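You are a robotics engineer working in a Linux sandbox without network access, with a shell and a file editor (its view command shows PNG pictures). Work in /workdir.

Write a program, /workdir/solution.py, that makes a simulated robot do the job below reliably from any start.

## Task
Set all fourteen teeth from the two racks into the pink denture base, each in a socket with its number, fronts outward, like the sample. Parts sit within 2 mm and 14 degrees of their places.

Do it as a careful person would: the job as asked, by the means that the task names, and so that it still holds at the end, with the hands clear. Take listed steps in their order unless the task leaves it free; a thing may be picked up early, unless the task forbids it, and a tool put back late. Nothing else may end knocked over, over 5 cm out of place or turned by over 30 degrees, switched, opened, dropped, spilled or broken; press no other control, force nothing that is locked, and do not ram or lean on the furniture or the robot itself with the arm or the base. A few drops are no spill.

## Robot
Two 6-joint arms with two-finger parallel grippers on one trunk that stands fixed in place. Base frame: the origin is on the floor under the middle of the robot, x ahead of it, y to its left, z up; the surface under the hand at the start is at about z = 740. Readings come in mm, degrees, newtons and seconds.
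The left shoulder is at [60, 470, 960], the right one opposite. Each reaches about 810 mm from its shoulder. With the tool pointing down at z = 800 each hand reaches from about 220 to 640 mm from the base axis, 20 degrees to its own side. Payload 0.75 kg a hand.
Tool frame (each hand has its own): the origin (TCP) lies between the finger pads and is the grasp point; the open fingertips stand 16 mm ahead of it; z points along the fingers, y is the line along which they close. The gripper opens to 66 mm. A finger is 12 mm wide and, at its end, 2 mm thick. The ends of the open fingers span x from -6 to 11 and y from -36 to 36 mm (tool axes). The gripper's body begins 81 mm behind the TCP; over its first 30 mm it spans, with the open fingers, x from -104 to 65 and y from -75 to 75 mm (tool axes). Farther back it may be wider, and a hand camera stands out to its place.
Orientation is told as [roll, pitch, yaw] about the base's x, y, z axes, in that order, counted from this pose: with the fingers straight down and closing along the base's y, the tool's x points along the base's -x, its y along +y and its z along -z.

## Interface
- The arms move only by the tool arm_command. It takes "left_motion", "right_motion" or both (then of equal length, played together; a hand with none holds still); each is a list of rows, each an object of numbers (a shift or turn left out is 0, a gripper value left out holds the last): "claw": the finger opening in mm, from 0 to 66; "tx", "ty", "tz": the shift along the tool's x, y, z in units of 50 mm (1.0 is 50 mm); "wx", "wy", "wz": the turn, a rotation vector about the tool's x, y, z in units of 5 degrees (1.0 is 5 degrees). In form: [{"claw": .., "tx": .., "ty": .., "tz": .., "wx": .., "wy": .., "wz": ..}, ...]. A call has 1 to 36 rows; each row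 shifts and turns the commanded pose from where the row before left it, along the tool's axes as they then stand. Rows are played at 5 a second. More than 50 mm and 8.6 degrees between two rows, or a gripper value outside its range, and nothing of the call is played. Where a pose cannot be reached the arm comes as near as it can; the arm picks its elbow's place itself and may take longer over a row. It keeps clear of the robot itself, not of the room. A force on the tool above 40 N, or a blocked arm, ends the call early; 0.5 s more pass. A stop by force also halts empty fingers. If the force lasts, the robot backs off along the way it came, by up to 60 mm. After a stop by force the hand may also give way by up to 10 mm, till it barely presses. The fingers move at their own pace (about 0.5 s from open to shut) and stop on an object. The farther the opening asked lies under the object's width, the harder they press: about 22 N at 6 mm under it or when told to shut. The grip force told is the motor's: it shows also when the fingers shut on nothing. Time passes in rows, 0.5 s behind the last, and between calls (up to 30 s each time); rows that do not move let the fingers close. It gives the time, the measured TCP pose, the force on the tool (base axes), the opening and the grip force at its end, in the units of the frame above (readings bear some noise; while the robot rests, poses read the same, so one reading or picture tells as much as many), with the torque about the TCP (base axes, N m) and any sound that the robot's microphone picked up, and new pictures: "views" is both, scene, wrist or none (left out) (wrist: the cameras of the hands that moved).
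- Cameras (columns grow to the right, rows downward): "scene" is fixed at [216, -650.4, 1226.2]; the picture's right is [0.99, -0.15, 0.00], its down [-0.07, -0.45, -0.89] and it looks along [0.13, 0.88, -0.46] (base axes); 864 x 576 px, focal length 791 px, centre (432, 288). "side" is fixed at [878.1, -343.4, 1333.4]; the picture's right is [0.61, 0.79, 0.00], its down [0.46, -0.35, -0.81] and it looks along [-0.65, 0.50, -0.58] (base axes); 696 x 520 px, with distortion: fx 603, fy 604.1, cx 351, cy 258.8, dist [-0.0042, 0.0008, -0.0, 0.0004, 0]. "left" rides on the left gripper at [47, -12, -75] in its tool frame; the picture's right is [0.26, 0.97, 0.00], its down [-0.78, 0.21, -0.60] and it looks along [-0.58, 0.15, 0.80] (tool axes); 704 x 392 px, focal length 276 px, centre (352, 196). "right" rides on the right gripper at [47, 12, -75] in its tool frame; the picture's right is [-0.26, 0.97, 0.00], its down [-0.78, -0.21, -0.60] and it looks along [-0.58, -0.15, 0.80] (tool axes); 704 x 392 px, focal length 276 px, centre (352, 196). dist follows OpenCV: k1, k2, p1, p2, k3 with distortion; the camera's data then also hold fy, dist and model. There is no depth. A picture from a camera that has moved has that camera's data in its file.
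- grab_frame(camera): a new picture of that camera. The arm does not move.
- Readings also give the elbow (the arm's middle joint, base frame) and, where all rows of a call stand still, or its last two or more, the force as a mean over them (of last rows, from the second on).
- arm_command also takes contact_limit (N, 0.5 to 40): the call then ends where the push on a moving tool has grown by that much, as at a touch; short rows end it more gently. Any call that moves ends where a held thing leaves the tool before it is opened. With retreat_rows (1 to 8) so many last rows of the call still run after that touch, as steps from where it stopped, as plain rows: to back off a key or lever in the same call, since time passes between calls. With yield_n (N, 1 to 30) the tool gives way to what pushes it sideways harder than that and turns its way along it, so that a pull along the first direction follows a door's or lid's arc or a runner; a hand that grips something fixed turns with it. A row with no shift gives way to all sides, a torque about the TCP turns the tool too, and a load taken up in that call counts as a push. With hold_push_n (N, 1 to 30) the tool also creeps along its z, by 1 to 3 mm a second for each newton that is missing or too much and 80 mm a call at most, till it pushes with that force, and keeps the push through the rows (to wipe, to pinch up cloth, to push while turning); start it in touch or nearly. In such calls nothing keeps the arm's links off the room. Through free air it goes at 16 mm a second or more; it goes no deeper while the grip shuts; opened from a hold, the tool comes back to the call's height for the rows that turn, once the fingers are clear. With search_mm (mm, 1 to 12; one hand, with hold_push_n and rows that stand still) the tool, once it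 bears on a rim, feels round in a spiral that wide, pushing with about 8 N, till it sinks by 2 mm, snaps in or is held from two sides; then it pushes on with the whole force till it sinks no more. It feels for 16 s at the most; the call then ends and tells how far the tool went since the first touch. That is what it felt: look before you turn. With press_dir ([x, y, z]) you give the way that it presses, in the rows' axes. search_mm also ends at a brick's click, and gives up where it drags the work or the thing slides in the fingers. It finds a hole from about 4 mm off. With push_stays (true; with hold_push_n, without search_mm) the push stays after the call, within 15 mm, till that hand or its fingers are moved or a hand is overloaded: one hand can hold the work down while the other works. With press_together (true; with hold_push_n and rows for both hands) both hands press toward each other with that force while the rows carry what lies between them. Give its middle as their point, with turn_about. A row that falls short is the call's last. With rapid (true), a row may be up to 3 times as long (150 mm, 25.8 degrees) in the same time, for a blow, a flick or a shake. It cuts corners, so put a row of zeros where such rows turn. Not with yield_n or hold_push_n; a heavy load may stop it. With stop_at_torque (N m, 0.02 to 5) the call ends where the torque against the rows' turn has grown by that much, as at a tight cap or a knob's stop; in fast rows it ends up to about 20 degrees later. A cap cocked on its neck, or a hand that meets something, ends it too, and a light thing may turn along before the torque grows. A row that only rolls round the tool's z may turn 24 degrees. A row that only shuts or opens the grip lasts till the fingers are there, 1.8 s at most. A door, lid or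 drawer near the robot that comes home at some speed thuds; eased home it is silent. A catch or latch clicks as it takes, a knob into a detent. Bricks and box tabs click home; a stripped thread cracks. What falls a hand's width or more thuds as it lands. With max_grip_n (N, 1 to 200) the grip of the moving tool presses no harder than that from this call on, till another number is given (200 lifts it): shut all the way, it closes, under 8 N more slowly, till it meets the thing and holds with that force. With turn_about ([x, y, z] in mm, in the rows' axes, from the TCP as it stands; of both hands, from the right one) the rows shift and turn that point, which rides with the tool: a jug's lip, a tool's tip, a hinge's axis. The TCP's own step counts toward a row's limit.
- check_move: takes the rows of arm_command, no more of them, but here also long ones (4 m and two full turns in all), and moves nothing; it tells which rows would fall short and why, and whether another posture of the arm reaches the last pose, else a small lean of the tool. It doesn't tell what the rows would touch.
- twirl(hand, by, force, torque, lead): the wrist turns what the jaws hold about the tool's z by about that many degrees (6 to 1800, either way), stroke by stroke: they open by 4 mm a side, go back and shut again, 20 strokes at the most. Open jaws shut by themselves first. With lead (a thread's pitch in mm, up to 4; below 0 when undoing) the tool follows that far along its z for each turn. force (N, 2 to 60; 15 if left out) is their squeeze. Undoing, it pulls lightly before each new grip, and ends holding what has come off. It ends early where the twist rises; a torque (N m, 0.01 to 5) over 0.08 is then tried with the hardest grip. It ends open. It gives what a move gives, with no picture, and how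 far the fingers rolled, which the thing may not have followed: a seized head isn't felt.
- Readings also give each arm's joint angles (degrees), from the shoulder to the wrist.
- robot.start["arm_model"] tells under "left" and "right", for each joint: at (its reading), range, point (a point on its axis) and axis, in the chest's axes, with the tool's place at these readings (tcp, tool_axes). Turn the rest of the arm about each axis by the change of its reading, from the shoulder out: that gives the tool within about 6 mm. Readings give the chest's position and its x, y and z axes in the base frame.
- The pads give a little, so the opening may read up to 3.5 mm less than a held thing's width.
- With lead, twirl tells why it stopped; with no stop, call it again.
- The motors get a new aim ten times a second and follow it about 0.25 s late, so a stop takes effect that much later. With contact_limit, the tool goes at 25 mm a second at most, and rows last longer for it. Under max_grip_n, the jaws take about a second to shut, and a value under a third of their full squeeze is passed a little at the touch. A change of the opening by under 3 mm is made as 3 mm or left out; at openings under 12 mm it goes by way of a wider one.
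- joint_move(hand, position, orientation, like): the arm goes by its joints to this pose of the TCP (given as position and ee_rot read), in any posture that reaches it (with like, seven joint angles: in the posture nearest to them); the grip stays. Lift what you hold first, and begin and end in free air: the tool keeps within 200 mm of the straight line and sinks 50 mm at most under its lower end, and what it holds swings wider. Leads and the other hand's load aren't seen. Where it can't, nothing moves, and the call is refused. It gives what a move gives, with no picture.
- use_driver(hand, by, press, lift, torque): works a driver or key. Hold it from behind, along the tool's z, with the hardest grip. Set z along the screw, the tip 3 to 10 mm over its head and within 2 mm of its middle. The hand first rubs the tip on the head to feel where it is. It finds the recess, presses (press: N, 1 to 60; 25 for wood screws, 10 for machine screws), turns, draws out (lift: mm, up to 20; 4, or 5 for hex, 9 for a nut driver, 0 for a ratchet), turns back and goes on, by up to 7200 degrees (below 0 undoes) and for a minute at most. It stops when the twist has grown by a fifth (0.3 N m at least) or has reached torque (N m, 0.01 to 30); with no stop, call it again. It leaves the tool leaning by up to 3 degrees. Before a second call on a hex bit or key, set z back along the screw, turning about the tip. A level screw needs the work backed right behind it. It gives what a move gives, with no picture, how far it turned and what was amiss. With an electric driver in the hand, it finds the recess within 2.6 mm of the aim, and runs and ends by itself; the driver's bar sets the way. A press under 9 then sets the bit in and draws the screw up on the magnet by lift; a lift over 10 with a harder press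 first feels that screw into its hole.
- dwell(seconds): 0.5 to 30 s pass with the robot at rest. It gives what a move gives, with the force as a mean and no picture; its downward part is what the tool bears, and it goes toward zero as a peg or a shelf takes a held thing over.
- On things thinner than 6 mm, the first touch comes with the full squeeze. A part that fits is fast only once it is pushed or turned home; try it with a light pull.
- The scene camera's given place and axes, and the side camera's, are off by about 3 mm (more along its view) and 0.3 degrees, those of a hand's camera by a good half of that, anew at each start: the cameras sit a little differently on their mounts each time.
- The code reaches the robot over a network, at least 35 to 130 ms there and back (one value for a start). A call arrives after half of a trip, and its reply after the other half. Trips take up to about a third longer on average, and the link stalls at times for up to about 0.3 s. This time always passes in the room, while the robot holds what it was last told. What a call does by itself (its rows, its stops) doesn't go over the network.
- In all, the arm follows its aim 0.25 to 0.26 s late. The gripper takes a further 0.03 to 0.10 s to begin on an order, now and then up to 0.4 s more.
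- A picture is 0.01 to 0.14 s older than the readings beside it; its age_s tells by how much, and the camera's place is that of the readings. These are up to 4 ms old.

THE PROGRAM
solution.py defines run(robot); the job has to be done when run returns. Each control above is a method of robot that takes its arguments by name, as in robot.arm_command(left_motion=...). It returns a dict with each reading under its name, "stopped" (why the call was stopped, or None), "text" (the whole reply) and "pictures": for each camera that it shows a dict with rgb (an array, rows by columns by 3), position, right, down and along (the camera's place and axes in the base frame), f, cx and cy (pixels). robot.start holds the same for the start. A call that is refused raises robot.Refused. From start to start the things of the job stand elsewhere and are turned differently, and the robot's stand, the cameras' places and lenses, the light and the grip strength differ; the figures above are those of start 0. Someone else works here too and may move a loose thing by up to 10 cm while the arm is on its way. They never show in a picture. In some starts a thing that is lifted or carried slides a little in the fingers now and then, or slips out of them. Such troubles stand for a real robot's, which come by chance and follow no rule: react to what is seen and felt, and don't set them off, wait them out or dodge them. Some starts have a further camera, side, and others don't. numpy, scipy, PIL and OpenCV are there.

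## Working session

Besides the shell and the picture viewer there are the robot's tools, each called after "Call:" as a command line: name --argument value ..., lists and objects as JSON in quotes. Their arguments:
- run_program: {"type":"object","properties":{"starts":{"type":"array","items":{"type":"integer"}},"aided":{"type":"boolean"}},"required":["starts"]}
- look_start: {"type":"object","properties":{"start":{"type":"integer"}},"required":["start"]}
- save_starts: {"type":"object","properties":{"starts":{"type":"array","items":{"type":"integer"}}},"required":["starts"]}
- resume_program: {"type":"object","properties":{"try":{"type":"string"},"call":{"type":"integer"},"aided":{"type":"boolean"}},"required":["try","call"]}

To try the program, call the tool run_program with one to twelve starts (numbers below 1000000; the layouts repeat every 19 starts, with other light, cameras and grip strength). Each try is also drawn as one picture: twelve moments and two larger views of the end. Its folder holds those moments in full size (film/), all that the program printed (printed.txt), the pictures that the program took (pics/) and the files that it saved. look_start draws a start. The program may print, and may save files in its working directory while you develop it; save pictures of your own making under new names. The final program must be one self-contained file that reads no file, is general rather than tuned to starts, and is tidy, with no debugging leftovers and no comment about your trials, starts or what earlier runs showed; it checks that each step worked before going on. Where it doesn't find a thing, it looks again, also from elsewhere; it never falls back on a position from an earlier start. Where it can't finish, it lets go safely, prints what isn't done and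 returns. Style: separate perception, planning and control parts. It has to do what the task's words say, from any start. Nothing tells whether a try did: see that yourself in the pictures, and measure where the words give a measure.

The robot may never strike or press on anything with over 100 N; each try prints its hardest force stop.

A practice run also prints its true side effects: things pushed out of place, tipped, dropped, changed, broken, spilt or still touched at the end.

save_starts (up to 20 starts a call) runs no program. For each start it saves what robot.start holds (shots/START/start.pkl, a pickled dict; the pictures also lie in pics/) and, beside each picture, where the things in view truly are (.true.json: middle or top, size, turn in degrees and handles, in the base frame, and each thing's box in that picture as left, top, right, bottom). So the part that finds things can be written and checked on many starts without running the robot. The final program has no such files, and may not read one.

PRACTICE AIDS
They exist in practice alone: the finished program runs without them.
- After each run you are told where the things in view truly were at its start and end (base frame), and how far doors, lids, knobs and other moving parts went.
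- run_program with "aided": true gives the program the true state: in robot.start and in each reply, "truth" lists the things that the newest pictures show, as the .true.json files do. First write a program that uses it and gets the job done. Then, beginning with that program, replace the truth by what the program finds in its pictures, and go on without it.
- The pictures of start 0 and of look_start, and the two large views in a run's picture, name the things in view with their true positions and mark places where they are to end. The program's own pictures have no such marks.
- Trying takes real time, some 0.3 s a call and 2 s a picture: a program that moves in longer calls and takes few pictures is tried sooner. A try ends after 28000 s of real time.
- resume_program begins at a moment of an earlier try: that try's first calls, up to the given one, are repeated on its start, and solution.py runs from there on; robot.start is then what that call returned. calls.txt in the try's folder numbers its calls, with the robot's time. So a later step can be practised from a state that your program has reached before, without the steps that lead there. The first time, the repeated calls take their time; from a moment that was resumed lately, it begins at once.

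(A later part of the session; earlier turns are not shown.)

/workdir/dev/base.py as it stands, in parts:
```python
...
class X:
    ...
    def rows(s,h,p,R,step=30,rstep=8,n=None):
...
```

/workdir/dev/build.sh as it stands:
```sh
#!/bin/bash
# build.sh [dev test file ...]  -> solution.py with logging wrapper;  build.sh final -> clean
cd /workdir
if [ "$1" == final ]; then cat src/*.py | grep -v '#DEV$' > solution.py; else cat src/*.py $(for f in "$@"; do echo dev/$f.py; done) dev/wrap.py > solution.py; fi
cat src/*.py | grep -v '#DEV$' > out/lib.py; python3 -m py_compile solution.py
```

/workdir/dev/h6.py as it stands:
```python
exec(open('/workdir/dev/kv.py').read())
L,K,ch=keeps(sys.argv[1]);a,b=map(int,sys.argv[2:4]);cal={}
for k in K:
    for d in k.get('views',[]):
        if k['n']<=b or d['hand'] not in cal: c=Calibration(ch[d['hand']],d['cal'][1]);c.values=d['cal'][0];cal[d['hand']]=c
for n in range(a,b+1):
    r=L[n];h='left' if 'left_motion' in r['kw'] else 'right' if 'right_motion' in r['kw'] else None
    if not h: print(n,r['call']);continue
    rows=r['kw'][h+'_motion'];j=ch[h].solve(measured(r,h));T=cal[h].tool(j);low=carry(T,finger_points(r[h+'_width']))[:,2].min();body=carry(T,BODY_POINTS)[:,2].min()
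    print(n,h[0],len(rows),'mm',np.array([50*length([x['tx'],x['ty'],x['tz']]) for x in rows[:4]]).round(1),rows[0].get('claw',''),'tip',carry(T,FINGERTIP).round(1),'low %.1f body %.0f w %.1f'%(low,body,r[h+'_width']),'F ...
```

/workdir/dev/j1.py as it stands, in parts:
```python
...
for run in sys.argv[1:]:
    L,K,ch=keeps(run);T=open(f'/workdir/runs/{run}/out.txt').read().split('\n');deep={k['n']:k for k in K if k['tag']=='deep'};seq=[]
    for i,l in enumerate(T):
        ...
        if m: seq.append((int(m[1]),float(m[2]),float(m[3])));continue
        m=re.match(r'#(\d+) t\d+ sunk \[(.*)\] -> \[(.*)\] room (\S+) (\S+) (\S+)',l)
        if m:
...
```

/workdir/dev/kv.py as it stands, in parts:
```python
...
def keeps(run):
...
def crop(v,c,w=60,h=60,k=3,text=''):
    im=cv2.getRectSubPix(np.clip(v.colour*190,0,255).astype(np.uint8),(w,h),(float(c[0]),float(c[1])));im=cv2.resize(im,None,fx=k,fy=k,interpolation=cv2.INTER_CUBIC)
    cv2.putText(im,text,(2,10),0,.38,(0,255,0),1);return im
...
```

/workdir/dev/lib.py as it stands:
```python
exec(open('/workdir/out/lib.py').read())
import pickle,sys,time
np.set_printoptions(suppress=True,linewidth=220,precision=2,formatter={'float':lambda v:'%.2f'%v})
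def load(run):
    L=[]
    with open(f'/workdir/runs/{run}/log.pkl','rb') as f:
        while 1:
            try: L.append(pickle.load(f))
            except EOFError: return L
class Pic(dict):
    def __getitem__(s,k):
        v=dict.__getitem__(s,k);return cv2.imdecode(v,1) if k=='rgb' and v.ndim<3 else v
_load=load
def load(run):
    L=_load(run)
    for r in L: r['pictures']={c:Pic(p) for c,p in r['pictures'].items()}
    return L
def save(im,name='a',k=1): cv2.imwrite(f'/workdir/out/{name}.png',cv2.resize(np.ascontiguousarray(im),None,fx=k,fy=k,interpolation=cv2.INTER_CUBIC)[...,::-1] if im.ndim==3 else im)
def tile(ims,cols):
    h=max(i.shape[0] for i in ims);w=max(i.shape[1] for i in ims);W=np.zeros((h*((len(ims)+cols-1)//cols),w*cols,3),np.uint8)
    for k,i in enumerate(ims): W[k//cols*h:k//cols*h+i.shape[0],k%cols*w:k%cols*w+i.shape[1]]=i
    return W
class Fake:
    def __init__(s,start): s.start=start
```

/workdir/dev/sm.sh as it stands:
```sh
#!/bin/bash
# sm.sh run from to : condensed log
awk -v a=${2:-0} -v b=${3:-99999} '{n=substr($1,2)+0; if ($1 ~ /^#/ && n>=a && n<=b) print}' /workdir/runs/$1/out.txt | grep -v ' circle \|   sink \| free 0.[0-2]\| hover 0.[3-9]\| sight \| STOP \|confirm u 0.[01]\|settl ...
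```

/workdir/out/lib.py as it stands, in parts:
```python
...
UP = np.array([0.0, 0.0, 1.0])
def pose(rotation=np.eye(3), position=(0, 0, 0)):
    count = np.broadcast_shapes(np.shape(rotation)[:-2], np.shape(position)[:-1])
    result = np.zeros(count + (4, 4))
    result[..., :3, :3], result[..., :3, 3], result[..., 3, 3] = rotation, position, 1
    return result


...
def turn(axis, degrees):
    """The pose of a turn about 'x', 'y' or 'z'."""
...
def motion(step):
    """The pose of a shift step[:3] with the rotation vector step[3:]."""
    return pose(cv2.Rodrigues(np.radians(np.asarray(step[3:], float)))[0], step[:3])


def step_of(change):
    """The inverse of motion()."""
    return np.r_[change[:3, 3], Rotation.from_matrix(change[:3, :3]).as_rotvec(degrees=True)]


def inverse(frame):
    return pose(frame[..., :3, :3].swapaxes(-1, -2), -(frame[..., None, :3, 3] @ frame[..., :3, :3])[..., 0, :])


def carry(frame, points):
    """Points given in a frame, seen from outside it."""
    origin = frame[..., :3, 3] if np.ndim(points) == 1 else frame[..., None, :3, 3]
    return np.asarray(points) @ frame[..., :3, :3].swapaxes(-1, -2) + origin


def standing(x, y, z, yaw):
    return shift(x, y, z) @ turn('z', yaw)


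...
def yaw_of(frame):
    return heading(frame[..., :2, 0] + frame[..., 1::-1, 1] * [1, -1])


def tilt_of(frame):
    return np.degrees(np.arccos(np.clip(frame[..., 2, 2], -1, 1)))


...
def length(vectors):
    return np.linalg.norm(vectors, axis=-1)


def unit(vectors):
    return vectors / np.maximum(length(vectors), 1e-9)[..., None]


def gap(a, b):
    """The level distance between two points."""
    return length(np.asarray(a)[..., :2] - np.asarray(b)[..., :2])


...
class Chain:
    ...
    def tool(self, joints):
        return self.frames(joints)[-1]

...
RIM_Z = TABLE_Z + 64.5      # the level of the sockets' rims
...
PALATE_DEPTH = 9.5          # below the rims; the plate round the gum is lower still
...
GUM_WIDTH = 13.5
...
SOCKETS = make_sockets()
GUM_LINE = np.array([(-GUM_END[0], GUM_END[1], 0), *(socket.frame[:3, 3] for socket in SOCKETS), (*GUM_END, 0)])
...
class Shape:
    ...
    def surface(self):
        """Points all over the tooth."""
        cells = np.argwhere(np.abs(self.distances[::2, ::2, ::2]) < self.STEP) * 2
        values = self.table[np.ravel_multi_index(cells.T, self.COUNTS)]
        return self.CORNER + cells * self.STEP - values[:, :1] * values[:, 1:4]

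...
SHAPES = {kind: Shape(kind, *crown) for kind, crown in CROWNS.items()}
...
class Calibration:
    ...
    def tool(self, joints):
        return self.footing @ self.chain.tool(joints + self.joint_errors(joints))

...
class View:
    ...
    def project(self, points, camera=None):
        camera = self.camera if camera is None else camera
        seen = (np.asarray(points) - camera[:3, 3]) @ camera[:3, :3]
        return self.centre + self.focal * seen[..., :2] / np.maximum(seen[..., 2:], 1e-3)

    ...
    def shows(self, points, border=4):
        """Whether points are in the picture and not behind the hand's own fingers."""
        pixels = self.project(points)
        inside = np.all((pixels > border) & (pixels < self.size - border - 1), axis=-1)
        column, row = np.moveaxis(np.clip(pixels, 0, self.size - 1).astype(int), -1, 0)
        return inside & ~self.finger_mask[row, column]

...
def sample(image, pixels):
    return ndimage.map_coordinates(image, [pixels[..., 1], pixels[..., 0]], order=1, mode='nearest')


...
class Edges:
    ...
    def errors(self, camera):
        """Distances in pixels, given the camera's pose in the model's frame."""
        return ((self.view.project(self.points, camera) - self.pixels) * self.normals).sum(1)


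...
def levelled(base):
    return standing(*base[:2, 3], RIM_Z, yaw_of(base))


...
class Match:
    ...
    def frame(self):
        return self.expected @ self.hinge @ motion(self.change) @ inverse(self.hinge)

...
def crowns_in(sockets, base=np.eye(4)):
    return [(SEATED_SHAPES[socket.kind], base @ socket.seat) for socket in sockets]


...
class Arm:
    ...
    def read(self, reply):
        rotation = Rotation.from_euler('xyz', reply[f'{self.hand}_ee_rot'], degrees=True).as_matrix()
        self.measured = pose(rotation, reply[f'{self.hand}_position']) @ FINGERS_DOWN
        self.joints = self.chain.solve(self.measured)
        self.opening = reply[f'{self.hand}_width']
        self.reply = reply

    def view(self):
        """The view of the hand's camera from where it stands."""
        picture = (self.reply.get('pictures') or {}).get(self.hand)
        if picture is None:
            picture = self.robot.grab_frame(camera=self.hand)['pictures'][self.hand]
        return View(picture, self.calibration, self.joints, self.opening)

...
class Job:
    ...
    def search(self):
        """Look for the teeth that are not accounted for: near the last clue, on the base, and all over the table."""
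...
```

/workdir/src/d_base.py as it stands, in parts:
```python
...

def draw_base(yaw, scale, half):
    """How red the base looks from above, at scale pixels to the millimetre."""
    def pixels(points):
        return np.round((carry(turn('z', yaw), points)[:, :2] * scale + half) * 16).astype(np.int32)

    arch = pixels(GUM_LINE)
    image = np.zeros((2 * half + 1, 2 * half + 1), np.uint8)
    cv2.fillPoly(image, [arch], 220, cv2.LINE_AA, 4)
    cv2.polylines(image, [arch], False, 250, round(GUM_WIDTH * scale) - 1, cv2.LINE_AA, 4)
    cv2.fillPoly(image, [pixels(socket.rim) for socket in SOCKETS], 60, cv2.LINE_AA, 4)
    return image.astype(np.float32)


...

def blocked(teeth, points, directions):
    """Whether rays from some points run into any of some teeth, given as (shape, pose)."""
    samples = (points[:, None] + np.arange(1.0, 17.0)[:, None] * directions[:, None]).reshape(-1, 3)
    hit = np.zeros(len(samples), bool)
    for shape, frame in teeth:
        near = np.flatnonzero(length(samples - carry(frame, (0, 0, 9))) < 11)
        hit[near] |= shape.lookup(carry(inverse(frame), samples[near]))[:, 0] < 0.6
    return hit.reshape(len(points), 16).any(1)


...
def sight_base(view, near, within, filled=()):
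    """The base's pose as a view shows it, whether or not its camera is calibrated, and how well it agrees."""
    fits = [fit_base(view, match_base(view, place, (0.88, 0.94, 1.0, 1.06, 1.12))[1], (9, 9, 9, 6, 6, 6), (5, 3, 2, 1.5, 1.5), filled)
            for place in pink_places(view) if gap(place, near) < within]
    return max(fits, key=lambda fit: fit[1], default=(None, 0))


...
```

```bash
cd /workdir; W=200 dev/sm.sh 013_start2 536 600; cat dev/h3.py; python3 dev/h6.py 013_start2 548 592
```

```text
#540 seats [('7 left', '1.00 -0.2')] stray None | molar d[1.8 1.9 -0.1] yaw 177 tilt 0
#540 ----- molar [487.5 90.9 747.7] for 7 right left lean 8 skew 0  w 9.0
#543 settled [0.4 -0.2 -0.4]
#544 confirm u 0.21 [0.0 -0.4 -0.0 0.0 0.0 0.3]
#546 in hand u 0.12 [0.1 0.5 0.4 -0.5 2.5 -1.6] tip [0.5 0.4 0.4] w 7.5 tilt 3 | molar d[1.1 3.5 0.8] yaw 167 tilt 0
#547 in hand u 0.09 [0.0 0.3 0.4 0.3 -0.1 -1.9] tip [-0.2 -0.0 0.4] w 7.5 tilt 10 | molar d[1.3 2.5 0.6] yaw 164 tilt 8
#547 resight 0.28 0.31 [0.9 -0.8 2.9 3.4 -1.1 -1.0]
#556 sunk [0.7 -0.8 2.8] -> [-0.1 0.6 -2.7] room 10.1 10.0 7.5
#563 sunk [1.0 -1.1 3.0] -> [0.3 -0.1 -2.7] room 10.1 10.0 7.5
#567 sunk [-0.2 -1.1 2.3] -> [-0.7 -0.3 -2.7] room 10.1 10.0 7.5
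#571 sunk [0.7 -1.4 2.6] -> [0.1 -0.3 -3.0] room 10.1 10.0 7.5
#573 in hand u 0.09 [-0.4 0.0 0.3 1.3 4.0 -1.3] tip [0.4 -0.4 -0.0] w 7.5 tilt 15 | molar d[1.4 3.4 0.7] yaw 163 tilt 12
#573 resight 0.28 0.32 [0.5 -0.9 0.7 -6.0 -5.0 0.2]
#573 free nan
#575 hover 0.28 [0.2 -0.0 -0.2 0.0 -0.0 -0.0]
#589 sunk [0.9 -0.8 4.0] -> [-0.6 0.9 -3.5] room 9.6 9.5 7.2
#589 letting go [-0.6 0.9 -3.5]
#594 seats [('7 right', '0.88 0.9')] stray [19.9 17.5 5.9] | molar d[0.9 -0.6 2.9] yaw 176 tilt 58
#595 seats [('7 right', '0.89 0.5')] stray [19.3 17.7 5.1] | molar d[0.9 -0.6 2.9] yaw 176 tilt 58
#596 seats [('7 right', '0.89 0.1')] stray [19.3 17.7 5.1] | molar d[0.9 -0.6 2.9] yaw 176 tilt 58
#597 seats [('7 right', '0.89 0.4')] stray [19.5 17.6 5.1] | molar d[0.9 -0.6 2.9] yaw 176 tilt 58
#597 ----- molar [403.7 223.6 747.7] for 6 right left lean 8 skew 0  w 9.8
exec(open('/workdir/dev/kv.py').read())
L=load(sys.argv[1]);ims=[]
for n in map(int,sys.argv[2:]):
    for c,p in L[n]['pictures'].items():
        im=np.ascontiguousarray(p['rgb']);im=np.clip(im*(200/np.percentile(im,90)),0,255).astype(np.uint8);cv2.putText(im,str(n),(4,14),0,.5,(0,255,0),1);ims.append(im)
save(tile(ims,2))
548 l 7 mm [13.00 17.80 28.00 27.30]  tip [360.00 92.00 840.70] low 839.6 body 908 w 7.5 F [5.00 -6.00 0.00] 
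549 l 3 mm [23.40 0.00 13.70]  tip [358.00 91.10 829.80] low 828.8 body 898 w 7.5 F [-2.00 1.00 -2.00] 
550 l 3 mm [2.60 0.00 1.40]  tip [359.80 92.20 829.70] low 828.7 body 897 w 7.5 F [3.00 -3.00 -0.00] 
551 l 3 mm [1.50 0.00 1.40]  tip [359.60 92.10 829.70] low 828.7 body 897 w 7.5 F [-1.00 1.00 -2.00] 
552 l 3 mm [1.40 0.00 1.40]  tip [359.40 91.90 829.80] low 828.8 body 898 w 7.5 F [-0.00 0.00 -1.00] 
553 l 5 mm [16.50 3.30 3.30 0.00]  tip [358.70 92.60 818.80] low 817.8 body 887 w 7.5 F [-4.00 4.00 -2.00] 
554 l 3 mm [12.20 0.00 12.00]  tip [359.30 91.10 819.60] low 818.5 body 887 w 7.5 F [6.00 -6.00 -1.00] 
555 l 2 mm [21.00 0.00]  tip [358.40 92.50 814.30] low 813.2 body 882 w 7.5 F [-3.00 5.00 9.00] 
556 l 2 mm [3.10 0.00]  tip [358.50 92.30 814.20] low 813.1 body 882 w 7.5 F [-5.00 6.00 10.00] 
557 l 4 mm [34.90 3.10 0.00 13.50]  tip [359.80 91.40 821.20] low 820.1 body 889 w 7.5 F [-2.00 1.00 -2.00] 
558 l 3 mm [11.50 0.00 11.30]  tip [359.80 91.60 819.20] low 818.1 body 887 w 7.5 F [-3.00 3.00 -2.00] 
559 l 3 mm [1.70 0.00 1.60]  tip [359.10 90.30 819.60] low 818.5 body 887 w 7.5 F [-1.00 1.00 -1.00] 
560 l 3 mm [1.50 0.00 1.50]  tip [359.70 91.10 819.60] low 818.5 body 887 w 7.5 F [-4.00 4.00 -2.00] 
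561 l 3 mm [1.60 0.00 1.50]  tip [359.60 90.70 819.80] low 818.7 body 888 w 7.5 F [-0.00 -1.00 -1.00] 
562 l 2 mm [20.50 0.00]  tip [358.60 92.10 814.10] low 813.1 body 883 w 7.5 F [-3.00 4.00 8.00] 
563 l 2 mm [3.10 0.00]  tip [359.00 91.70 814.10] low 813.1 body 882 w 7.5 F [-5.00 7.00 11.00] 
564 l 4 mm [30.00 3.00 0.00 9.30]  tip [358.50 91.00 821.70] low 820.6 body 889 w 7.5 F [-1.00 2.00 -0.00] 
565 l 3 mm [11.30 0.00 11.00]  tip [358.40 90.70 819.10] low 818.0 body 887 w 7.5 F [0.00 0.00 0.00] 
566 l 2 mm [20.50 0.00]  tip [357.50 91.80 814.10] low 813.1 body 882 w 7.5 F [-4.00 5.00 6.00] 
567 l 2 mm [3.10 0.00]  tip [357.90 91.40 814.10] low 813.1 body 882 w 7.5 F [-6.00 7.00 10.00] 
568 l 4 mm [34.10 3.20 0.00 13.20]  tip [359.60 91.00 819.20] low 818.1 body 887 w 7.5 F [2.00 -3.00 -1.00] 
569 l 3 mm [1.80 0.00 1.60]  tip [359.30 90.40 819.40] low 818.3 body 887 w 7.5 F [2.00 -2.00 -0.00] 
570 l 2 mm [19.90 0.00]  tip [358.70 91.60 814.00] low 813.0 body 882 w 7.5 F [-4.00 4.00 6.00] 
571 l 2 mm [3.10 0.00]  tip [358.80 91.40 813.90] low 812.9 body 882 w 7.5 F [-7.00 8.00 10.00] 
572 l 5 mm [38.50 8.40 8.40 0.00]  tip [359.50 90.70 839.80] low 838.8 body 908 w 7.5 F [3.00 -4.00 0.00] 
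573 l 7 mm [12.80 26.70 27.10 16.90]  tip [428.10 41.50 847.80] low 847.8 body 927 w 7.5 F [-4.00 4.00 -1.00] 
574 l 7 mm [12.50 16.80 27.60 27.70]  tip [360.50 92.40 841.20] low 839.6 body 903 w 7.5 F [1.00 -2.00 -2.00] 
575 l 3 mm [22.50 0.00 12.70]  tip [360.80 92.20 833.20] low 831.6 body 895 w 7.5 F [-0.00 2.00 -0.00] 
576 l 3 mm [2.30 0.00 1.90]  tip [360.00 91.40 833.30] low 831.7 body 896 w 7.5 F [-0.00 0.00 -2.00] 
577 l 6 mm [15.60 3.20 3.20 3.20]  tip [361.10 92.30 818.60] low 817.1 body 881 w 7.2 F [4.00 -5.00 -1.00] 
578 l 3 mm [11.00 0.00 10.70]  tip [360.00 92.00 820.30] low 818.8 body 883 w 7.2 F [2.00 -2.00 -1.00] 
579 l 3 mm [0.80 0.00 0.80]  tip [360.30 92.10 820.40] low 818.9 body 883 w 7.2 F [0.00 -0.00 -2.00] 
580 l 3 mm [1.50 0.00 1.40]  tip [359.70 90.90 820.60] low 819.1 body 883 w 7.2 F [-2.00 0.00 -1.00] 
581 l 3 mm [1.40 0.00 1.30]  tip [360.60 92.10 820.90] low 819.4 body 883 w 7.2 F [-3.00 3.00 -2.00] 
582 l 3 mm [1.40 0.00 1.30]  tip [360.70 91.10 820.90] low 819.3 body 883 w 7.2 F [0.00 0.00 -1.00] 
583 l 3 mm [0.90 0.00 0.70]  tip [360.40 91.10 821.00] low 819.5 body 883 w 7.2 F [-1.00 0.00 -1.00] 
584 l 3 mm [1.40 0.00 1.20]  tip [360.40 91.10 821.10] low 819.6 body 883 w 7.2 F [-2.00 0.00 -0.00] 
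585 l 3 mm [1.30 0.00 1.20]  tip [361.10 91.60 821.20] low 819.7 body 884 w 7.2 F [-1.00 1.00 -2.00] 
586 l 3 mm [1.60 0.00 1.50]  tip [360.90 91.50 821.30] low 819.8 body 884 w 7.2 F [2.00 -3.00 -2.00] 
587 l 3 mm [1.60 0.00 1.50]  tip [360.60 91.40 821.30] low 819.8 body 884 w 7.2 F [-0.00 0.00 -2.00] 
588 l 2 mm [21.10 0.00]  tip [359.20 93.20 813.90] low 812.4 body 877 w 7.2 F [-3.00 3.00 7.00] 
589 l 2 mm [2.60 0.00]  tip [359.30 93.10 813.90] low 812.4 body 877 w 7.2 F [-4.00 3.00 9.00] 
590 grab_frame
591 l 2 mm [16.10 0.00] 12.2 tip [357.60 94.70 810.40] low 809.0 body 874 w 12.2 F [-4.00 2.00 -3.00] 
592 l 6 mm [15.30 6.50 6.50 6.50]  tip [357.40 95.70 836.00] low 834.6 body 900 w 12.2 F [-3.00 2.00 -2.00] 
```

```bash
cd /workdir; cat > dev/j2.py <<'EOF'
exec(open('/workdir/dev/kv.py').read())
L,K,ch=keeps(sys.argv[1]);ims=[]
for k in K:
    if k['tag'] in('hover','deep') and k['n'] in map(int,sys.argv[2:]):
        v=k['v'][0]();so=[x for x in SOCKETS if x.name==k['socket']][0];fr=v.tool@k['held'];c=v.project(carry(fr,(0,0,4)))
        im=crop(v,c,110,90,4,str(k['n']));o=im.copy()
        P=lambda p:np.round(((v.project(p)-c)+[55-.5,45-.5]+.5)*4*8).astype(np.int32)
        for s in SOCKETS: cv2.polylines(o,[P(carry(k['base'],s.rim))],True,(0,255,0),1,cv2.LINE_AA,3)
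        cv2.polylines(o,[cv2.convexHull(P(carry(fr,SHAPES[so.kind].surface)))],True,(0,255,255),1,cv2.LINE_AA,3)
        ims+=[im,o];p=carry(fr,(0,0,SHAPES[so.kind].height/2))
        t=min([t for t in k['truth'] if t['name'] in SHAPES],key=lambda t:length(t['centre']-p));print(k['n'],t['name'],np.array(t['centre'])-p,t['yaw'],t['tilt'],'model yaw %.0f tilt %.0f'%(yaw_of(fr),tilt_of(fr)),'socket yaw %.0f'%yaw_of(k['base']@so.frame),[(np.array(t['centre'])-k['base'][:3,3],t['yaw'],yaw_of(k['base'])) for t in k['truth'] if 'base' in t['name']])
save(tile(ims,4))
EOF
export OMP_NUM_THREADS=1; python3 dev/j2.py 013_start2 549 575 590 610 611 612 613 614 615 616 617 618
```

```text
549 molar [1.37 2.34 0.58] 168.0 3 model yaw 170 tilt 0 socket yaw 170 [(array([2.24, 1.36, -33.68]), 85.0, np.float64(84.71424290684787))]
575 molar [0.68 3.60 1.27] 165.0 3 model yaw 169 tilt 0 socket yaw 169 [(array([1.66, 1.48, -34.18]), 85.0, np.float64(83.8046337839417))]
590 molar [1.26 3.72 1.57] 163.0 2 model yaw 168 tilt 1 socket yaw 169 [(array([1.66, 1.48, -34.18]), 85.0, np.float64(83.8046337839417))]
618 molar [1.59 1.09 -0.09] 160.0 3 model yaw 164 tilt 1 socket yaw 164 [(array([2.28, 2.33, -32.48]), 85.0, np.float64(84.54768734755898))]
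```

View /workdir/out/a.png

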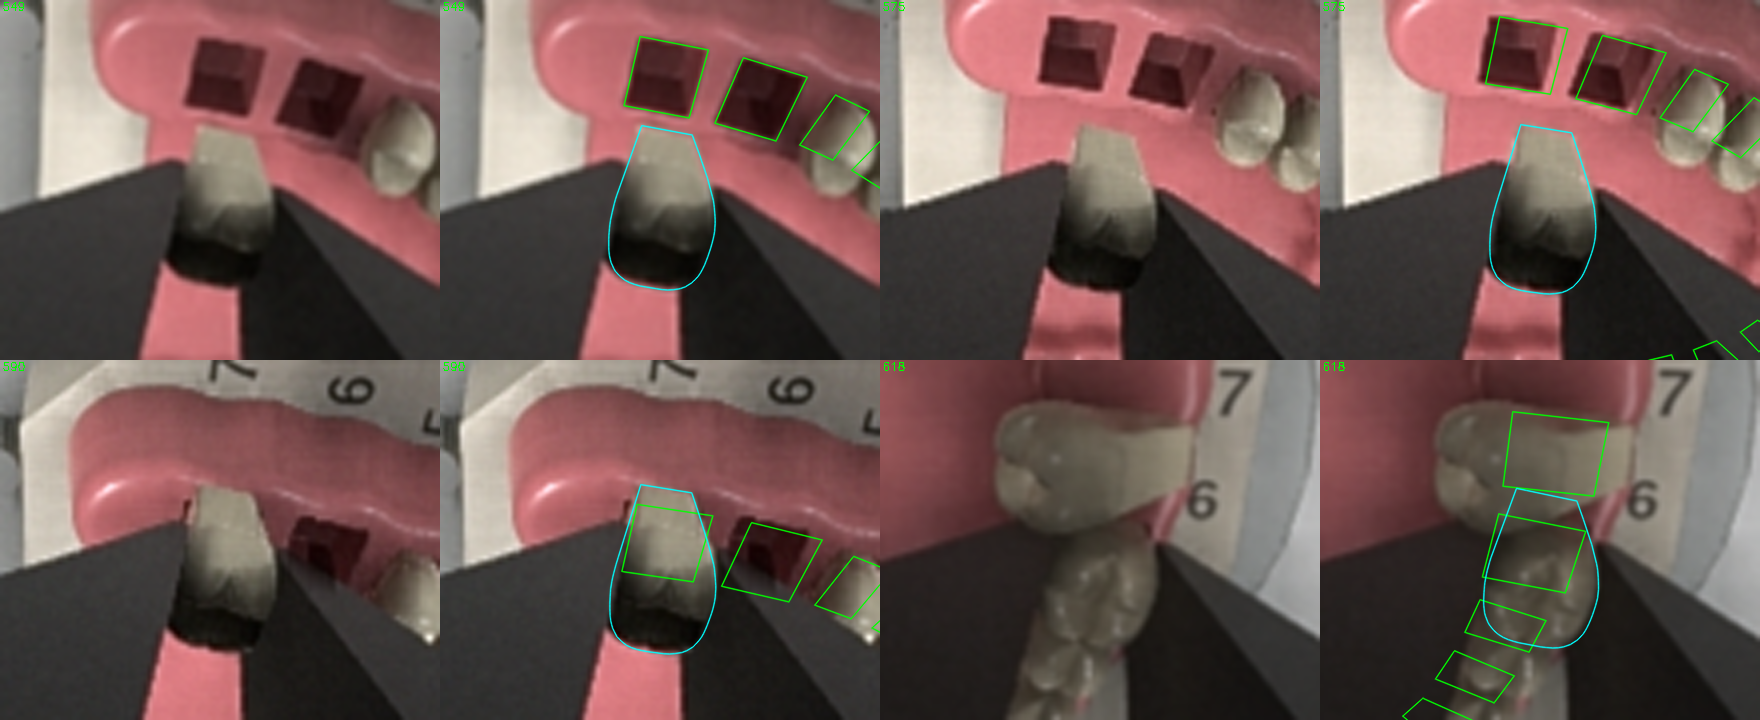

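```bash
cd /workdir; cat > dev/j3.py <<'EOF'
exec(open('/workdir/dev/kv.py').read())
import re
for run in sys.argv[1:]:
    L,K,ch=keeps(run);T=open(f'/workdir/runs/{run}/out.txt').read();rows=[]
    for k in K:
        if k['tag']=='hover':
            v=k['v'][0]();so=[x for x in SOCKETS if x.name==k['socket']][0];fr=v.tool@k['held'];p=carry(fr,(0,0,SHAPES[so.kind].height/2))
            t=min([t for t in k['truth'] if t['name'] in SHAPES],key=lambda t:length(t['centre']-p));b=[t for t in k['truth'] if 'base' in t['name']]
            if not b or length(t['centre']-p)>20: continue
            dt=np.array(t['centre'])-p;db=np.array(b[0]['centre'])-k['base'][:3,3];ray=unit((p-v.camera[:3,3])[:2])
            m=re.search(r'sunk \[(.*)\] -> \[(.*)\] room (\S+)',T[T.index('#%d '%k['n']):])
            if not m: continue
            print(run[9:],k['n'],so.name[:3],'tooth dz %.1f base z %.1f'%(dt[2],k['base'][2,3]-RIM_Z),'rel along %.1f across %.1f'%((dt-db)[:2]@ray,(dt-db)[:2]@(ray[::-1]*[-1,1])),'dyaw %.0f'%((t['yaw']-yaw_of(fr)+90)%180-90),'first',m[2].split()[2],m[3])
EOF
export OMP_NUM_THREADS=1; python3 dev/j3.py 013_start{2,4,6,7,12}
```

```text
2 101 2 r tooth dz -0.2 base z 0.1 rel along -1.2 across 0.7 dyaw -1 first -7.2 9.8
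2 149 3 r tooth dz -0.3 base z 0.3 rel along -1.0 across 0.4 dyaw -1 first -5.3 6.5
2 180 5 r tooth dz -0.6 base z 0.3 rel along -0.2 across 0.8 dyaw 1 first -6.2 8.2
2 199 4 r tooth dz 0.2 base z 0.1 rel along -0.3 across -0.4 dyaw -1 first -4.8 4.2
2 223 5 l tooth dz 0.2 base z 0.3 rel along 0.5 across 0.7 dyaw -0 first -6.1 10.1
2 255 6 l tooth dz -0.3 base z 0.6 rel along -0.3 across 0.0 dyaw -3 first -5.3 8.3
2 275 1 r tooth dz 0.3 base z -0.1 rel along -0.8 across 0.5 dyaw -4 first -5.7 8.1
2 304 1 l tooth dz -0.1 base z 0.7 rel along -0.7 across 1.0 dyaw -3 first -5.8 6.2
2 337 2 l tooth dz 0.3 base z -0.4 rel along -0.6 across -0.6 dyaw -2 first -5.1 6.2
2 361 3 l tooth dz 0.2 base z 0.4 rel along 0.1 across 0.2 dyaw -0 first -6.6 7.5
2 394 4 l tooth dz 0.2 base z 0.9 rel along -0.7 across -0.4 dyaw -1 first -2.8 5.2
2 503 4 l tooth dz -0.8 base z 0.7 rel along -0.0 across -0.4 dyaw -0 first -4.9 4.9
2 525 7 l tooth dz -0.1 base z -1.0 rel along -0.3 across -0.4 dyaw -3 first -5.8 5.8
2 549 7 r tooth dz 0.6 base z 1.2 rel along -1.0 across -0.8 dyaw -2 first -2.7 10.1
2 575 7 r tooth dz 1.3 base z 1.7 rel along -2.2 across -0.9 dyaw -4 first -3.5 9.6
2 608 6 r tooth dz 0.1 base z 0.3 rel along -0.9 across -1.2 dyaw -4 first -6.2 6.5
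2 638 7 r tooth dz -1.2 base z -1.0 rel along 0.1 across -0.7 dyaw -0 first 1.1 6.4
4 120 7 l tooth dz 0.7 base z 0.3 rel along -0.7 across 0.1 dyaw -87 first -1.2 4.1
4 162 7 l tooth dz 1.1 base z 0.2 rel along 0.5 across 0.2 dyaw -87 first -1.4 3.8
4 200 7 l tooth dz -0.1 base z -0.3 rel along -0.9 across 0.5 dyaw -82 first -1.9 8.1
4 230 7 l tooth dz -0.2 base z -0.1 rel along -1.5 across 0.3 dyaw -82 first -2.4 8.2
4 268 7 l tooth dz 0.3 base z -0.4 rel along -1.5 across 0.8 dyaw -86 first -0.3 8.4
4 331 7 l tooth dz -0.9 base z 0.3 rel along 0.2 across -0.2 dyaw -2 first -6.8 10.2
4 397 6 r tooth dz -0.4 base z 0.4 rel along 0.4 across -0.5 dyaw 2 first -5.3 9.3
4 425 7 r tooth dz -0.4 base z 0.5 rel along -0.6 across 1.4 dyaw -1 first -6.7 8.2
4 459 5 r tooth dz -1.2 base z -0.4 rel along 2.6 across -0.3 dyaw -4 first -3.8 7.5
4 496 2 l tooth dz -0.1 base z -0.2 rel along 0.1 across -0.5 dyaw 1 first -5.4 9.9
4 520 1 l tooth dz 0.1 base z -0.1 rel along -0.7 across -0.4 dyaw 3 first -5.7 5.2
4 552 5 l tooth dz -0.1 base z -0.2 rel along 0.3 across -1.2 dyaw -0 first -6.3 9.7
4 596 4 l tooth dz 0.0 base z -0.3 rel along -0.3 across -0.2 dyaw -1 first -0.1 6.9
6 98 7 r tooth dz 0.6 base z 0.4 rel along -1.7 across -0.3 dyaw -0 first -5.7 7.8
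6 130 2 l tooth dz -0.8 base z 0.5 rel along -0.4 across 0.6 dyaw 4 first -6.9 10.5
6 162 3 l tooth dz 0.5 base z 0.3 rel along -0.1 across 0.6 dyaw 2 first -5.5 6.0
6 185 5 l tooth dz -0.8 base z 0.2 rel along -0.2 across 0.5 dyaw -1 first -5.4 9.3
6 209 4 l tooth dz 0.4 base z 0.1 rel along 0.0 across 0.6 dyaw -2 first -4.7 4.8
6 239 5 r tooth dz -0.8 base z 0.5 rel along 0.3 across 1.0 dyaw -2 first -6.1 9.0
6 273 7 l tooth dz 1.2 base z -0.2 rel along -0.9 across 0.7 dyaw -4 first -6.2 10.5
6 306 6 l tooth dz 0.4 base z 0.3 rel along -0.1 across 0.1 dyaw -1 first -6.0 5.0
6 325 6 r tooth dz 0.4 base z 0.2 rel along -0.8 across -0.2 dyaw 1 first -6.1 6.2
6 351 2 r tooth dz -1.0 base z 0.1 rel along 0.0 across 0.2 dyaw -2 first -5.8 11.0
6 381 3 r tooth dz 0.6 base z -0.2 rel along -2.2 across -0.1 dyaw 5 first -4.3 4.5
6 410 4 r tooth dz 0.7 base z 0.9 rel along -0.9 across 0.0 dyaw 3 first -4.5 4.6
6 436 1 l tooth dz -0.2 base z 0.1 rel along -0.0 across -0.8 dyaw -4 first -5.8 8.3
6 467 1 r tooth dz -0.5 base z -0.4 rel along -0.8 across -0.0 dyaw 0 first -5.9 6.1
7 121 7 r tooth dz -0.3 base z 0.2 rel along 0.6 across 0.0 dyaw -1 first -5.3 9.9
7 148 5 l tooth dz 0.3 base z 0.3 rel along -1.3 across 0.7 dyaw 7 first -0.8 9.7
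7 189 4 l tooth dz 0.1 base z 0.4 rel along -0.1 across 1.1 dyaw 16 first -3.8 4.2
7 216 2 l tooth dz -1.1 base z 0.4 rel along -0.8 across 0.3 dyaw -4 first -5.5 11.4
7 246 3 l tooth dz -0.5 base z 0.6 rel along -0.0 across 0.3 dyaw 1 first -5.3 5.2
7 271 7 l tooth dz 0.1 base z -0.8 rel along 0.3 across 0.8 dyaw -3 first -5.5 11.4
7 299 2 r tooth dz 0.1 base z 0.5 rel along -1.3 across -0.1 dyaw -3 first -5.8 11.6
7 325 3 r tooth dz -0.9 base z 0.1 rel along -0.3 across -0.1 dyaw -5 first -5.7 5.4
7 355 1 r tooth dz -0.9 base z 0.4 rel along -0.3 across -0.3 dyaw 3 first -5.8 7.1
7 383 1 l tooth dz -0.1 base z 0.4 rel along 0.3 across 0.4 dyaw 3 first -6.4 6.6
7 415 6 l tooth dz 0.3 base z 0.6 rel along -2.4 across -0.1 dyaw 2 first -6.1 6.9
7 442 5 r tooth dz -0.3 base z -0.2 rel along -0.3 across 0.8 dyaw -3 first -5.9 10.4
7 474 4 r tooth dz -0.8 base z 0.5 rel along 1.7 across 1.6 dyaw -1 first -5.3 5.2
7 498 6 r tooth dz -0.2 base z -0.9 rel along 0.7 across -0.6 dyaw -3 first -5.9 8.5
12 199 2 r tooth dz -0.2 base z 0.2 rel along -1.0 across -0.3 dyaw -2 first -5.5 9.7
12 227 1 r tooth dz -0.7 base z 0.4 rel along -1.9 across -0.1 dyaw -4 first -5.0 6.5
12 250 3 r tooth dz -0.5 base z -0.4 rel along 0.1 across -0.3 dyaw 1 first -3.1 4.2
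12 318 5 r tooth dz -0.5 base z 0.3 rel along -0.7 across -0.2 dyaw 5 first -4.6 4.5
12 351 4 r tooth dz 0.2 base z -0.4 rel along 0.2 across 0.5 dyaw 0 first -5.5 6.9
12 378 7 r tooth dz -0.1 base z -0.4 rel along 0.5 across 0.6 dyaw -1 first -6.3 8.4
12 409 6 r tooth dz -0.7 base z -1.1 rel along -1.1 across 0.1 dyaw 2 first -5.7 6.5
12 445 3 l tooth dz 0.2 base z -0.0 rel along -0.3 across -0.5 dyaw 0 first -6.4 8.6
```

```bash
cd /workdir; cat > dev/j4.py <<'EOF'
exec(open('/workdir/dev/kv.py').read())
import re
def fit2(view,base,spread,reaches,filled,others,w=1.,near=None,wn=1):
    x=np.zeros(6)
    for reach in reaches:
        ms=[f(view,base@motion(x*spread),reach,filled,others) for f in (rim_edges,crown_edges)]
        ws=np.r_[np.ones(len(ms[0].points)),np.full(len(ms[1].points),w)]
        if near is not None: ws=ws*(1+wn*np.exp(-(gap(np.vstack([m.points for m in ms]),near.frame[:3,3])/8)**2))/(1+wn)
        def cost(x):
            cam=inverse(base@motion(x*spread))@view.camera;mis=np.concatenate([e.errors(cam) for e in ms])
            return np.r_[ws*mis/np.sqrt(1+(mis*4/reach)**2)/0.4,x]
        x=least_squares(cost,x,max_nfev=10).x
    return base@motion(x*spread)
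R={};tags=[]
for run in sys.argv[1:]:
    L,K,ch=keeps(run);filled=[]
    for k in K:
        if k['tag']=='inspect': filled=[s for s in SOCKETS if s.name in k['filled']]
        if k['tag']=='hover':
            v=k['v'][0]();so=[x for x in SOCKETS if x.name==k['socket']][0];fr=v.tool@k['held'];p=carry(fr,(0,0,SHAPES[so.kind].height/2));fl=[s for s in filled if s is not so]
            t=min([t for t in k['truth'] if t['name'] in SHAPES],key=lambda t:length(t['centre']-p));b=[t for t in k['truth'] if 'base' in t['name']]
            if not b or length(t['centre']-p)>10 or abs((t['yaw']-yaw_of(fr)+90)%180-90)>10 or t['name']!=so.kind: continue
            dt=np.array(t['centre'])-p;ray=unit((p-v.camera[:3,3])[:2]);ts=carry(standing(*b[0]['centre'][:2],RIM_Z,b[0]['yaw']),so.frame[:3,3])
            B=k['base'];ot=[(SHAPES[so.kind],inverse(B)@fr)];eye=v.camera[:3,3];q=carry(B,so.frame[:3,3]);B0=levelled(B);B0[:2,3]+=(q+(q-eye)*(RIM_Z-q[2])/(q-eye)[2]-carry(B0,so.frame[:3,3]))[:2]
            S=np.array((1,1,.01,.01,.01,.3))
            V={'now':B,'level':B0,'all':fit2(v,B0,S,(3,2,1.5),fl,ot),'rims':fit2(v,B0,S,(3,2,1.5),fl,ot,0.),'w.3':fit2(v,B0,S,(3,2,1.5),fl,ot,.3),'near':fit2(v,B0,S,(3,2,1.5),fl,ot,.3,so,3),'near0':fit2(v,B0,S,(3,2,1.5),fl,ot,.0,so,10)}
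            for n,Bv in V.items():
                e=(dt-(ts-carry(Bv,so.frame[:3,3])))[:2];R.setdefault(n,[]).append([e@ray,e@(ray[::-1]*[-1,1]),len(fl),dt[2]])
            tags.append((run,k['n'],so.name))
for n,r in R.items():
    r=np.array(r);late=r[:,2]>7;print(n,len(r),'mean',r[:,:2].mean(0),'sd',r[:,:2].std(0),'late mean',r[late,:2].mean(0),'sd',r[late,:2].std(0),'corr along,dz %.2f'%np.corrcoef(r[:,0],r[:,3])[0,1])
a,b=np.array(R['near']),np.array(R['all']);print('all-near',(b-a)[:,:2].mean(0),(b-a)[:,:2].std(0));b=np.array(R['near0']);print('near0-near',(b-a)[:,:2].mean(0),(b-a)[:,:2].std(0))
for t,r in zip(tags,a):
    if length(r[:2])>1.2: print(t,r)
EOF
export OMP_NUM_THREADS=1; time python3 dev/j4.py 013_start{1,2,4,6,7,12}
```

```text
now 49 mean [-0.54 0.08] sd [0.77 0.56] late mean [-0.59 -0.24] sd [0.96 0.59] corr along,dz -0.35
level 49 mean [-0.42 0.08] sd [0.78 0.56] late mean [-0.41 -0.24] sd [0.99 0.59] corr along,dz -0.30
all 49 mean [-0.40 0.13] sd [0.67 0.56] late mean [-0.41 -0.13] sd [0.83 0.58] corr along,dz -0.28
rims 49 mean [-0.51 0.10] sd [0.68 0.54] late mean [-0.64 -0.20] sd [0.79 0.53] corr along,dz -0.33
w.3 49 mean [-0.50 0.11] sd [0.71 0.55] late mean [-0.59 -0.19] sd [0.87 0.56] corr along,dz -0.33
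near 49 mean [-0.48 0.11] sd [0.72 0.54] late mean [-0.54 -0.19] sd [0.89 0.55] corr along,dz -0.35
near0 49 mean [-0.45 0.11] sd [0.75 0.55] late mean [-0.48 -0.20] sd [0.96 0.57] corr along,dz -0.35
all-near [0.08 0.02] [0.26 0.28]
near0-near [0.02 0.00] [0.09 0.04]
('013_start2', 575, '7 right') [-1.43 -1.22 12.00 1.27]
('013_start6', 98, '7 right') [-1.29 -0.28 0.00 0.64]
('013_start6', 273, '7 left') [-1.14 0.52 6.00 1.23]
('013_start6', 381, '3 right') [-2.36 -0.12 10.00 0.60]
('013_start7', 415, '6 left') [-1.57 0.04 10.00 0.34]
('013_start7', 474, '4 right') [1.86 1.20 12.00 -0.84]
('013_start12', 227, '1 right') [-1.34 0.04 1.00 -0.67]
('013_start12', 409, '6 right') [-2.18 -0.15 6.00 -0.69]
real	0m19.644s
user	0m18.984s
sys	0m0.433s
```

```bash
cd /workdir; for s in 2 6 7; do echo start $s; grep -E " (sight|hover|resight) " runs/013_start$s/out.txt | awk '{printf "%s%s%s ", substr($3,1,1), substr($4,3,2), ($3=="resight"?">" substr($5,3,2):"")}'; echo; done; cat dev/i1.py
```

```text
start 2
s84 h55 s59 s79 s76 h49 s58 s65 s75 h60 s68 s69 s64 h65 s71 s32 s57 h71 s56 s60 s59 h51 s58 s53 s53 h38 s50 s60 s50 h54 s47 s36 s52 h13 s38 s42 s45 h53 s48 s31 s23 r23>37 s33 h26 s34 s25 r25>26 s37 s38 s38 s32 h26 s36 s47 s40 h26 s39 s38 s28 r28>31 h38 s28 r28>32 h28 s40 s34 s38 s32 s40 s30 r30>11 h19 s38 s44 s30 r30>35 s33 s37 s46 h12 
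start 6
s43 h58 s79 s68 s54 s68 s77 s61 h75 s51 s71 s56 s57 s69 s62 h67 s70 s55 s62 h47 s44 s36 s49 h56 s64 s44 s53 h53 s46 s50 s37 s51 s54 s45 h56 s45 s42 s31 s51 s48 s44 h36 s47 s50 s49 h35 s59 s46 s35 s35 s53 s35 h45 s40 s39 s41 s32 s37 s39 h34 s35 s38 s27 r27>06 s33 s41 s27 r27>22 h26 s29 r29>38 s37 s38 s26 r26>04 s40 s26 r26>14 h12 s25 r25>15 s23 r23>32 s46 h15 s45 s42 s43 s31 s32 s25 r25>05 s32 s23 r23>14 s29 r29>10 s31 s22 r22>13 s28 r28>15 s25 r25>11 s27 r27>28 s38 s35 s24 r24>03 s29 r29>11 
start 7
s67 h65 s39 s57 s77 h50 s69 s66 s67 h62 s68 s60 s62 h58 s63 s57 s62 h50 s64 s58 s52 h31 s44 s56 s50 h45 s46 s32 s52 h38 s44 s36 s40 h34 s35 s45 s46 h44 s42 s52 s40 h32 s44 s56 s30 r30>07 h23 s41 s29 r29>31 s40 h23 s29 r29>04 s46 s26 r26>41 h15 s34 s39 s39 s36 s35 s35 
exec(open('/workdir/dev/kv.py').read())
S={s.name:s for s in SOCKETS}
ims=[]
for run,lim in (('012_start14',700),('012_start0',450),('012_start12',410),('012_start9',500)):
  L,K,ch=keeps(run)
  for k in K:
    if k['tag']=='inspect' and k['n']<lim:
      f=[S[n] for n in k['filled']]
      V=[v().from_frame(b) for v,b in zip(k['v'],k['bases'])]
      T=[t for t in k['truth'] if t['name'] in SHAPES]
      sh=[crown_share(V,s,f) for s in SOCKETS]
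      st=[stray_spots(v,f) for v in V]
      print(run[4:],k['n'],' '.join(('%s%d'%('F' if s in f else 'e',min(x*10,9)) if x==x else ' -') for s,x in zip(SOCKETS,sh)),[len(x) for x in st])
      for v,x in zip(V,st):
        if len(x) and len(ims)<30:
            c=v.project(np.zeros(3));c[1]=max(c[1],75);im=crop(v,c,180,150,1,'%s %d'%(run[9:],v.n))
            for p in x: cv2.circle(im,tuple((p-c+[90,75]).astype(int)),9,(0,255,255),1)
            ims.append(im)
save(tile(ims,6))
```

```bash
cd /workdir; python3 - <<'EOF'
import re
s=open('src/d_base.py').read()
a=s.index('def draw_base');b=s.index('def blocked')
s=s[:a]+'''def draw_base(yaw, eye, filled, scale, half):
    """How red the base looks on the level of its rims, to an eye at some offset, at scale pixels to the millimetre."""
    def pixels(points):
        rays = carry(turn('z', yaw), points) - eye
        return np.round(((eye - rays * eye[2] / rays[:, 2:])[:, :2] * scale + half) * 16).astype(np.int32)

    image = np.zeros((2 * half + 1, 2 * half + 1), np.uint8)
    cv2.fillPoly(image, [pixels(GUM_LINE - PALATE_DEPTH * UP)], 220, cv2.LINE_AA, 4)
    for depth, shade in ((9, 160), (4.5, 180), (0, 250)):
        cv2.polylines(image, [pixels(GUM_LINE - depth * UP)], False, shade, round(GUM_WIDTH * scale) - 1, cv2.LINE_AA, 4)
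    cv2.fillPoly(image, [pixels(socket.rim) for socket in SOCKETS], 60, cv2.LINE_AA, 4)
    for shape, seat in crowns_in(filled):
        cv2.fillConvexPoly(image, cv2.convexHull(pixels(carry(seat, shape.surface[::16]))), 20, cv2.LINE_AA, 4)
    return image.astype(np.float32)


def match_base(view, near, filled, yaws=range(0, 360, 8), sizes=(0.88, 0.94, 1.0, 1.06, 1.12)):
    """Find the base within a few centimetres of a place: the match's quality and the base's pose.

    sizes are the apparent sizes to try, for a camera whose height is uncertain.
    """
    scale, half, span, eye = 1.5, 66, 115, view.camera[:3, 3]
    xs, ys = np.meshgrid(*2 * [np.arange(-span, span + 1) / scale])
    ground = np.dstack([near[0] + xs, near[1] + ys, np.full(xs.shape, RIM_Z)])
    seen = view.shows(ground, 0).astype(np.float32)
    above = sample(np.clip(view.redness, 0, None), view.project(ground)) * seen
    correlate = partial(cv2.matchTemplate, method=cv2.TM_CCORR)
    count, total, squares = (correlate(image, np.ones((2 * half + 1,) * 2, np.float32)) for image in (seen, above, above ** 2))

    def match(yaw, size):
        drawing = draw_base(yaw, eye - ground[span, span], filled, scale * size, half) / 250
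        mean = correlate(seen, drawing) / (count + 1)
        spreads = (correlate(seen, drawing ** 2) - count * mean ** 2 + 50) * (squares - total ** 2 / (count + 1) + 1)
        _, score, _, (column, row) = cv2.minMaxLoc((correlate(above, drawing) - mean * total) / np.sqrt(spreads))
        return score, yaw, size, ground[row + half, column + half]

    rough = max((match(yaw, 1.0) for yaw in yaws), key=lambda found: found[0])[1]
    score, yaw, size, place = max((match(yaw, size) for yaw in rough + np.arange(-9, 10, 1.5) for size in sizes),
                                  key=lambda found: found[0])
    return score, standing(*eye + (place - eye) / size, yaw)


'''+s[b:]
s=s.replace("match_base(view, place, (0.88, 0.94, 1.0, 1.06, 1.12))[1]","match_base(view, place, filled)[1]")
open('src/d_base.py','w').write(s)
EOF
dev/build.sh; cat > dev/j5.py <<'EOF'
exec(open('/workdir/dev/kv.py').read())
rng=np.random.default_rng(0);rows=[];ims=[]
for run in sys.argv[1:]:
    L,K,ch=keeps(run);filled=[]
    for k in K:
        if k['tag']=='inspect': filled=[s for s in SOCKETS if s.name in k['filled']];items=[(v,b,filled,0) for v,b in zip(k['v'],k['bases'])][:2]
        elif k['tag']=='hover': items=[(k['v'][0],k['base'],[s for s in filled if s.name!=k['socket']],1)]
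        else: continue
        for v,b,f,h in items:
            v=v();t=time.time();sc,B=match_base(v,b[:3,3]+np.r_[rng.normal(0,3,2),0],f,[yaw_of(b)+rng.normal(0,3)],(1.0,));t=time.time()-t
            d=step_of(inverse(b)@B);far=rng.uniform(0,360);sc2,_=match_base(v,b[:3,3]+carry(turn('z',far),(55,0,0)),f,[yaw_of(b)],(1.0,))
            rows.append([h,len(f),sc,*d[[0,1,5]],sc2,t])
            if length(d[[0,1]])>1.6 or abs(d[5])>3.5 or sc<0.75: print(run,v.n,np.array(rows[-1]))
r=np.array(rows)
for h in(0,1):
  for lo,hi in((0,5),(5,10),(10,15)):
    q=r[(r[:,0]==h)&(r[:,1]>=lo)&(r[:,1]<hi)];print(h,lo,len(q),'score',np.percentile(q[:,2],[0,10,50]),'mean',q[:,3:6].mean(0),'sd',q[:,3:6].std(0),'wrong',np.percentile(q[:,6],[50,90,100]),q[:,7].mean())
EOF
export OMP_NUM_THREADS=1; time python3 dev/j5.py 013_start{2,4,6,7,12}
```

```text
013_start2 325 [0.00 8.00 0.92 1.24 -1.27 -0.75 0.29 0.11]
013_start2 539 [0.00 12.00 0.86 -0.25 1.73 0.63 0.40 0.11]
013_start2 621 [0.00 14.00 0.87 0.27 1.78 0.20 0.66 0.11]
013_start2 622 [0.00 14.00 0.86 -1.24 1.17 1.84 0.56 0.12]
013_start4 552 [1.00 6.00 0.88 -1.44 0.78 3.72 0.45 0.11]
013_start6 436 [1.00 12.00 0.86 -0.48 -1.69 -1.05 0.61 0.12]
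013_start7 271 [1.00 5.00 0.81 -1.52 0.53 1.43 0.53 0.11]
013_start7 315 [0.00 7.00 0.88 -1.33 -1.08 -0.38 0.52 0.11]
013_start7 458 [0.00 12.00 0.87 -1.68 -1.51 0.09 0.46 0.11]
013_start7 509 [0.00 14.00 0.88 -1.42 -1.85 -0.53 0.40 0.11]
0 0 44 score [0.85 0.86 0.90] mean [-0.04 -0.05 0.13] sd [0.43 0.41 0.67] wrong [0.46 0.63 0.70] 0.10914814472198486
0 5 44 score [0.85 0.86 0.90] mean [-0.06 0.12 -0.20] sd [0.53 0.63 0.64] wrong [0.48 0.60 0.68] 0.11255536296150902
0 10 36 score [0.83 0.86 0.89] mean [-0.13 0.03 0.02] sd [0.68 0.78 1.01] wrong [0.47 0.60 0.67] 0.11591600047217475
1 0 31 score [0.84 0.85 0.89] mean [-0.28 -0.13 0.26] sd [0.35 0.42 0.89] wrong [0.52 0.65 0.73] 0.1102542185014294
1 5 20 score [0.81 0.86 0.89] mean [-0.22 0.17 0.32] sd [0.50 0.53 1.06] wrong [0.46 0.59 0.66] 0.11452728509902954
1 10 15 score [0.80 0.83 0.90] mean [-0.09 -0.01 0.51] sd [0.32 0.69 1.05] wrong [0.43 0.60 0.61] 0.11611642837524414
real	0m45.983s
user	0m44.919s
sys	0m0.518s
```

```bash
cd /workdir; python3 - <<'EOF'
s=open('dev/j4.py').read()
a=s.index("            V={");b=s.index("            for n,Bv")
s=s[:a]+"""            T=match_base(v,B0[:3,3],fl,[yaw_of(B0)],[1.])[1];S=np.array((1,1,.01,.01,.01,1))
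            V={'now':B,'templ':T,'all':fit2(v,T,S,(3,2,1.5),fl,ot),'z.1':fit2(v,T,S+np.eye(6)[2]*.1,(3,2,1.5),fl,ot),'z.3':fit2(v,T,S+np.eye(6)[2]*.3,(3,2,1.5),fl,ot),'near':fit2(v,T,S,(3,2,1.5),fl,ot,.3,so,3),'near0':fit2(v,T,S,(3,2,1.5),fl,ot,.6)}
"""+s[b:]
open('dev/j4.py','w').write(s)
EOF
export OMP_NUM_THREADS=1; time python3 dev/j4.py 013_start{1,2,4,6,7,12}
```

```text
now 49 mean [-0.54 0.08] sd [0.77 0.56] late mean [-0.59 -0.24] sd [0.96 0.59] corr along,dz -0.35
templ 49 mean [-0.85 0.18] sd [0.94 0.60] late mean [-0.92 -0.18] sd [1.14 0.53] corr along,dz -0.42
all 49 mean [-0.46 0.13] sd [0.72 0.57] late mean [-0.55 -0.12] sd [0.97 0.63] corr along,dz -0.36
z.1 49 mean [-0.50 0.14] sd [0.69 0.56] late mean [-0.58 -0.14] sd [0.88 0.59] corr along,dz -0.35
z.3 49 mean [-0.59 0.13] sd [0.72 0.54] late mean [-0.68 -0.15] sd [0.90 0.56] corr along,dz -0.32
near 49 mean [-0.51 0.14] sd [0.66 0.50] late mean [-0.68 -0.14] sd [0.81 0.48] corr along,dz -0.40
near0 49 mean [-0.46 0.14] sd [0.70 0.55] late mean [-0.57 -0.13] sd [0.91 0.59] corr along,dz -0.41
all-near [0.05 -0.01] [0.24 0.19]
near0-near [0.05 0.00] [0.18 0.18]
('013_start2', 575, '7 right') [-1.47 -1.22 12.00 1.27]
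('013_start2', 608, '6 right') [-1.68 -0.73 13.00 0.06]
('013_start6', 98, '7 right') [-1.29 -0.28 0.00 0.64]
('013_start6', 273, '7 left') [-1.18 0.49 6.00 1.23]
('013_start6', 381, '3 right') [-2.45 -0.11 10.00 0.60]
('013_start7', 148, '5 left') [-1.19 0.49 1.00 0.32]
('013_start7', 415, '6 left') [-1.59 0.05 10.00 0.34]
('013_start7', 474, '4 right') [0.82 1.01 12.00 -0.84]
('013_start12', 227, '1 right') [-1.36 0.07 1.00 -0.67]
real	0m25.971s
user	0m24.716s
sys	0m0.628s
```

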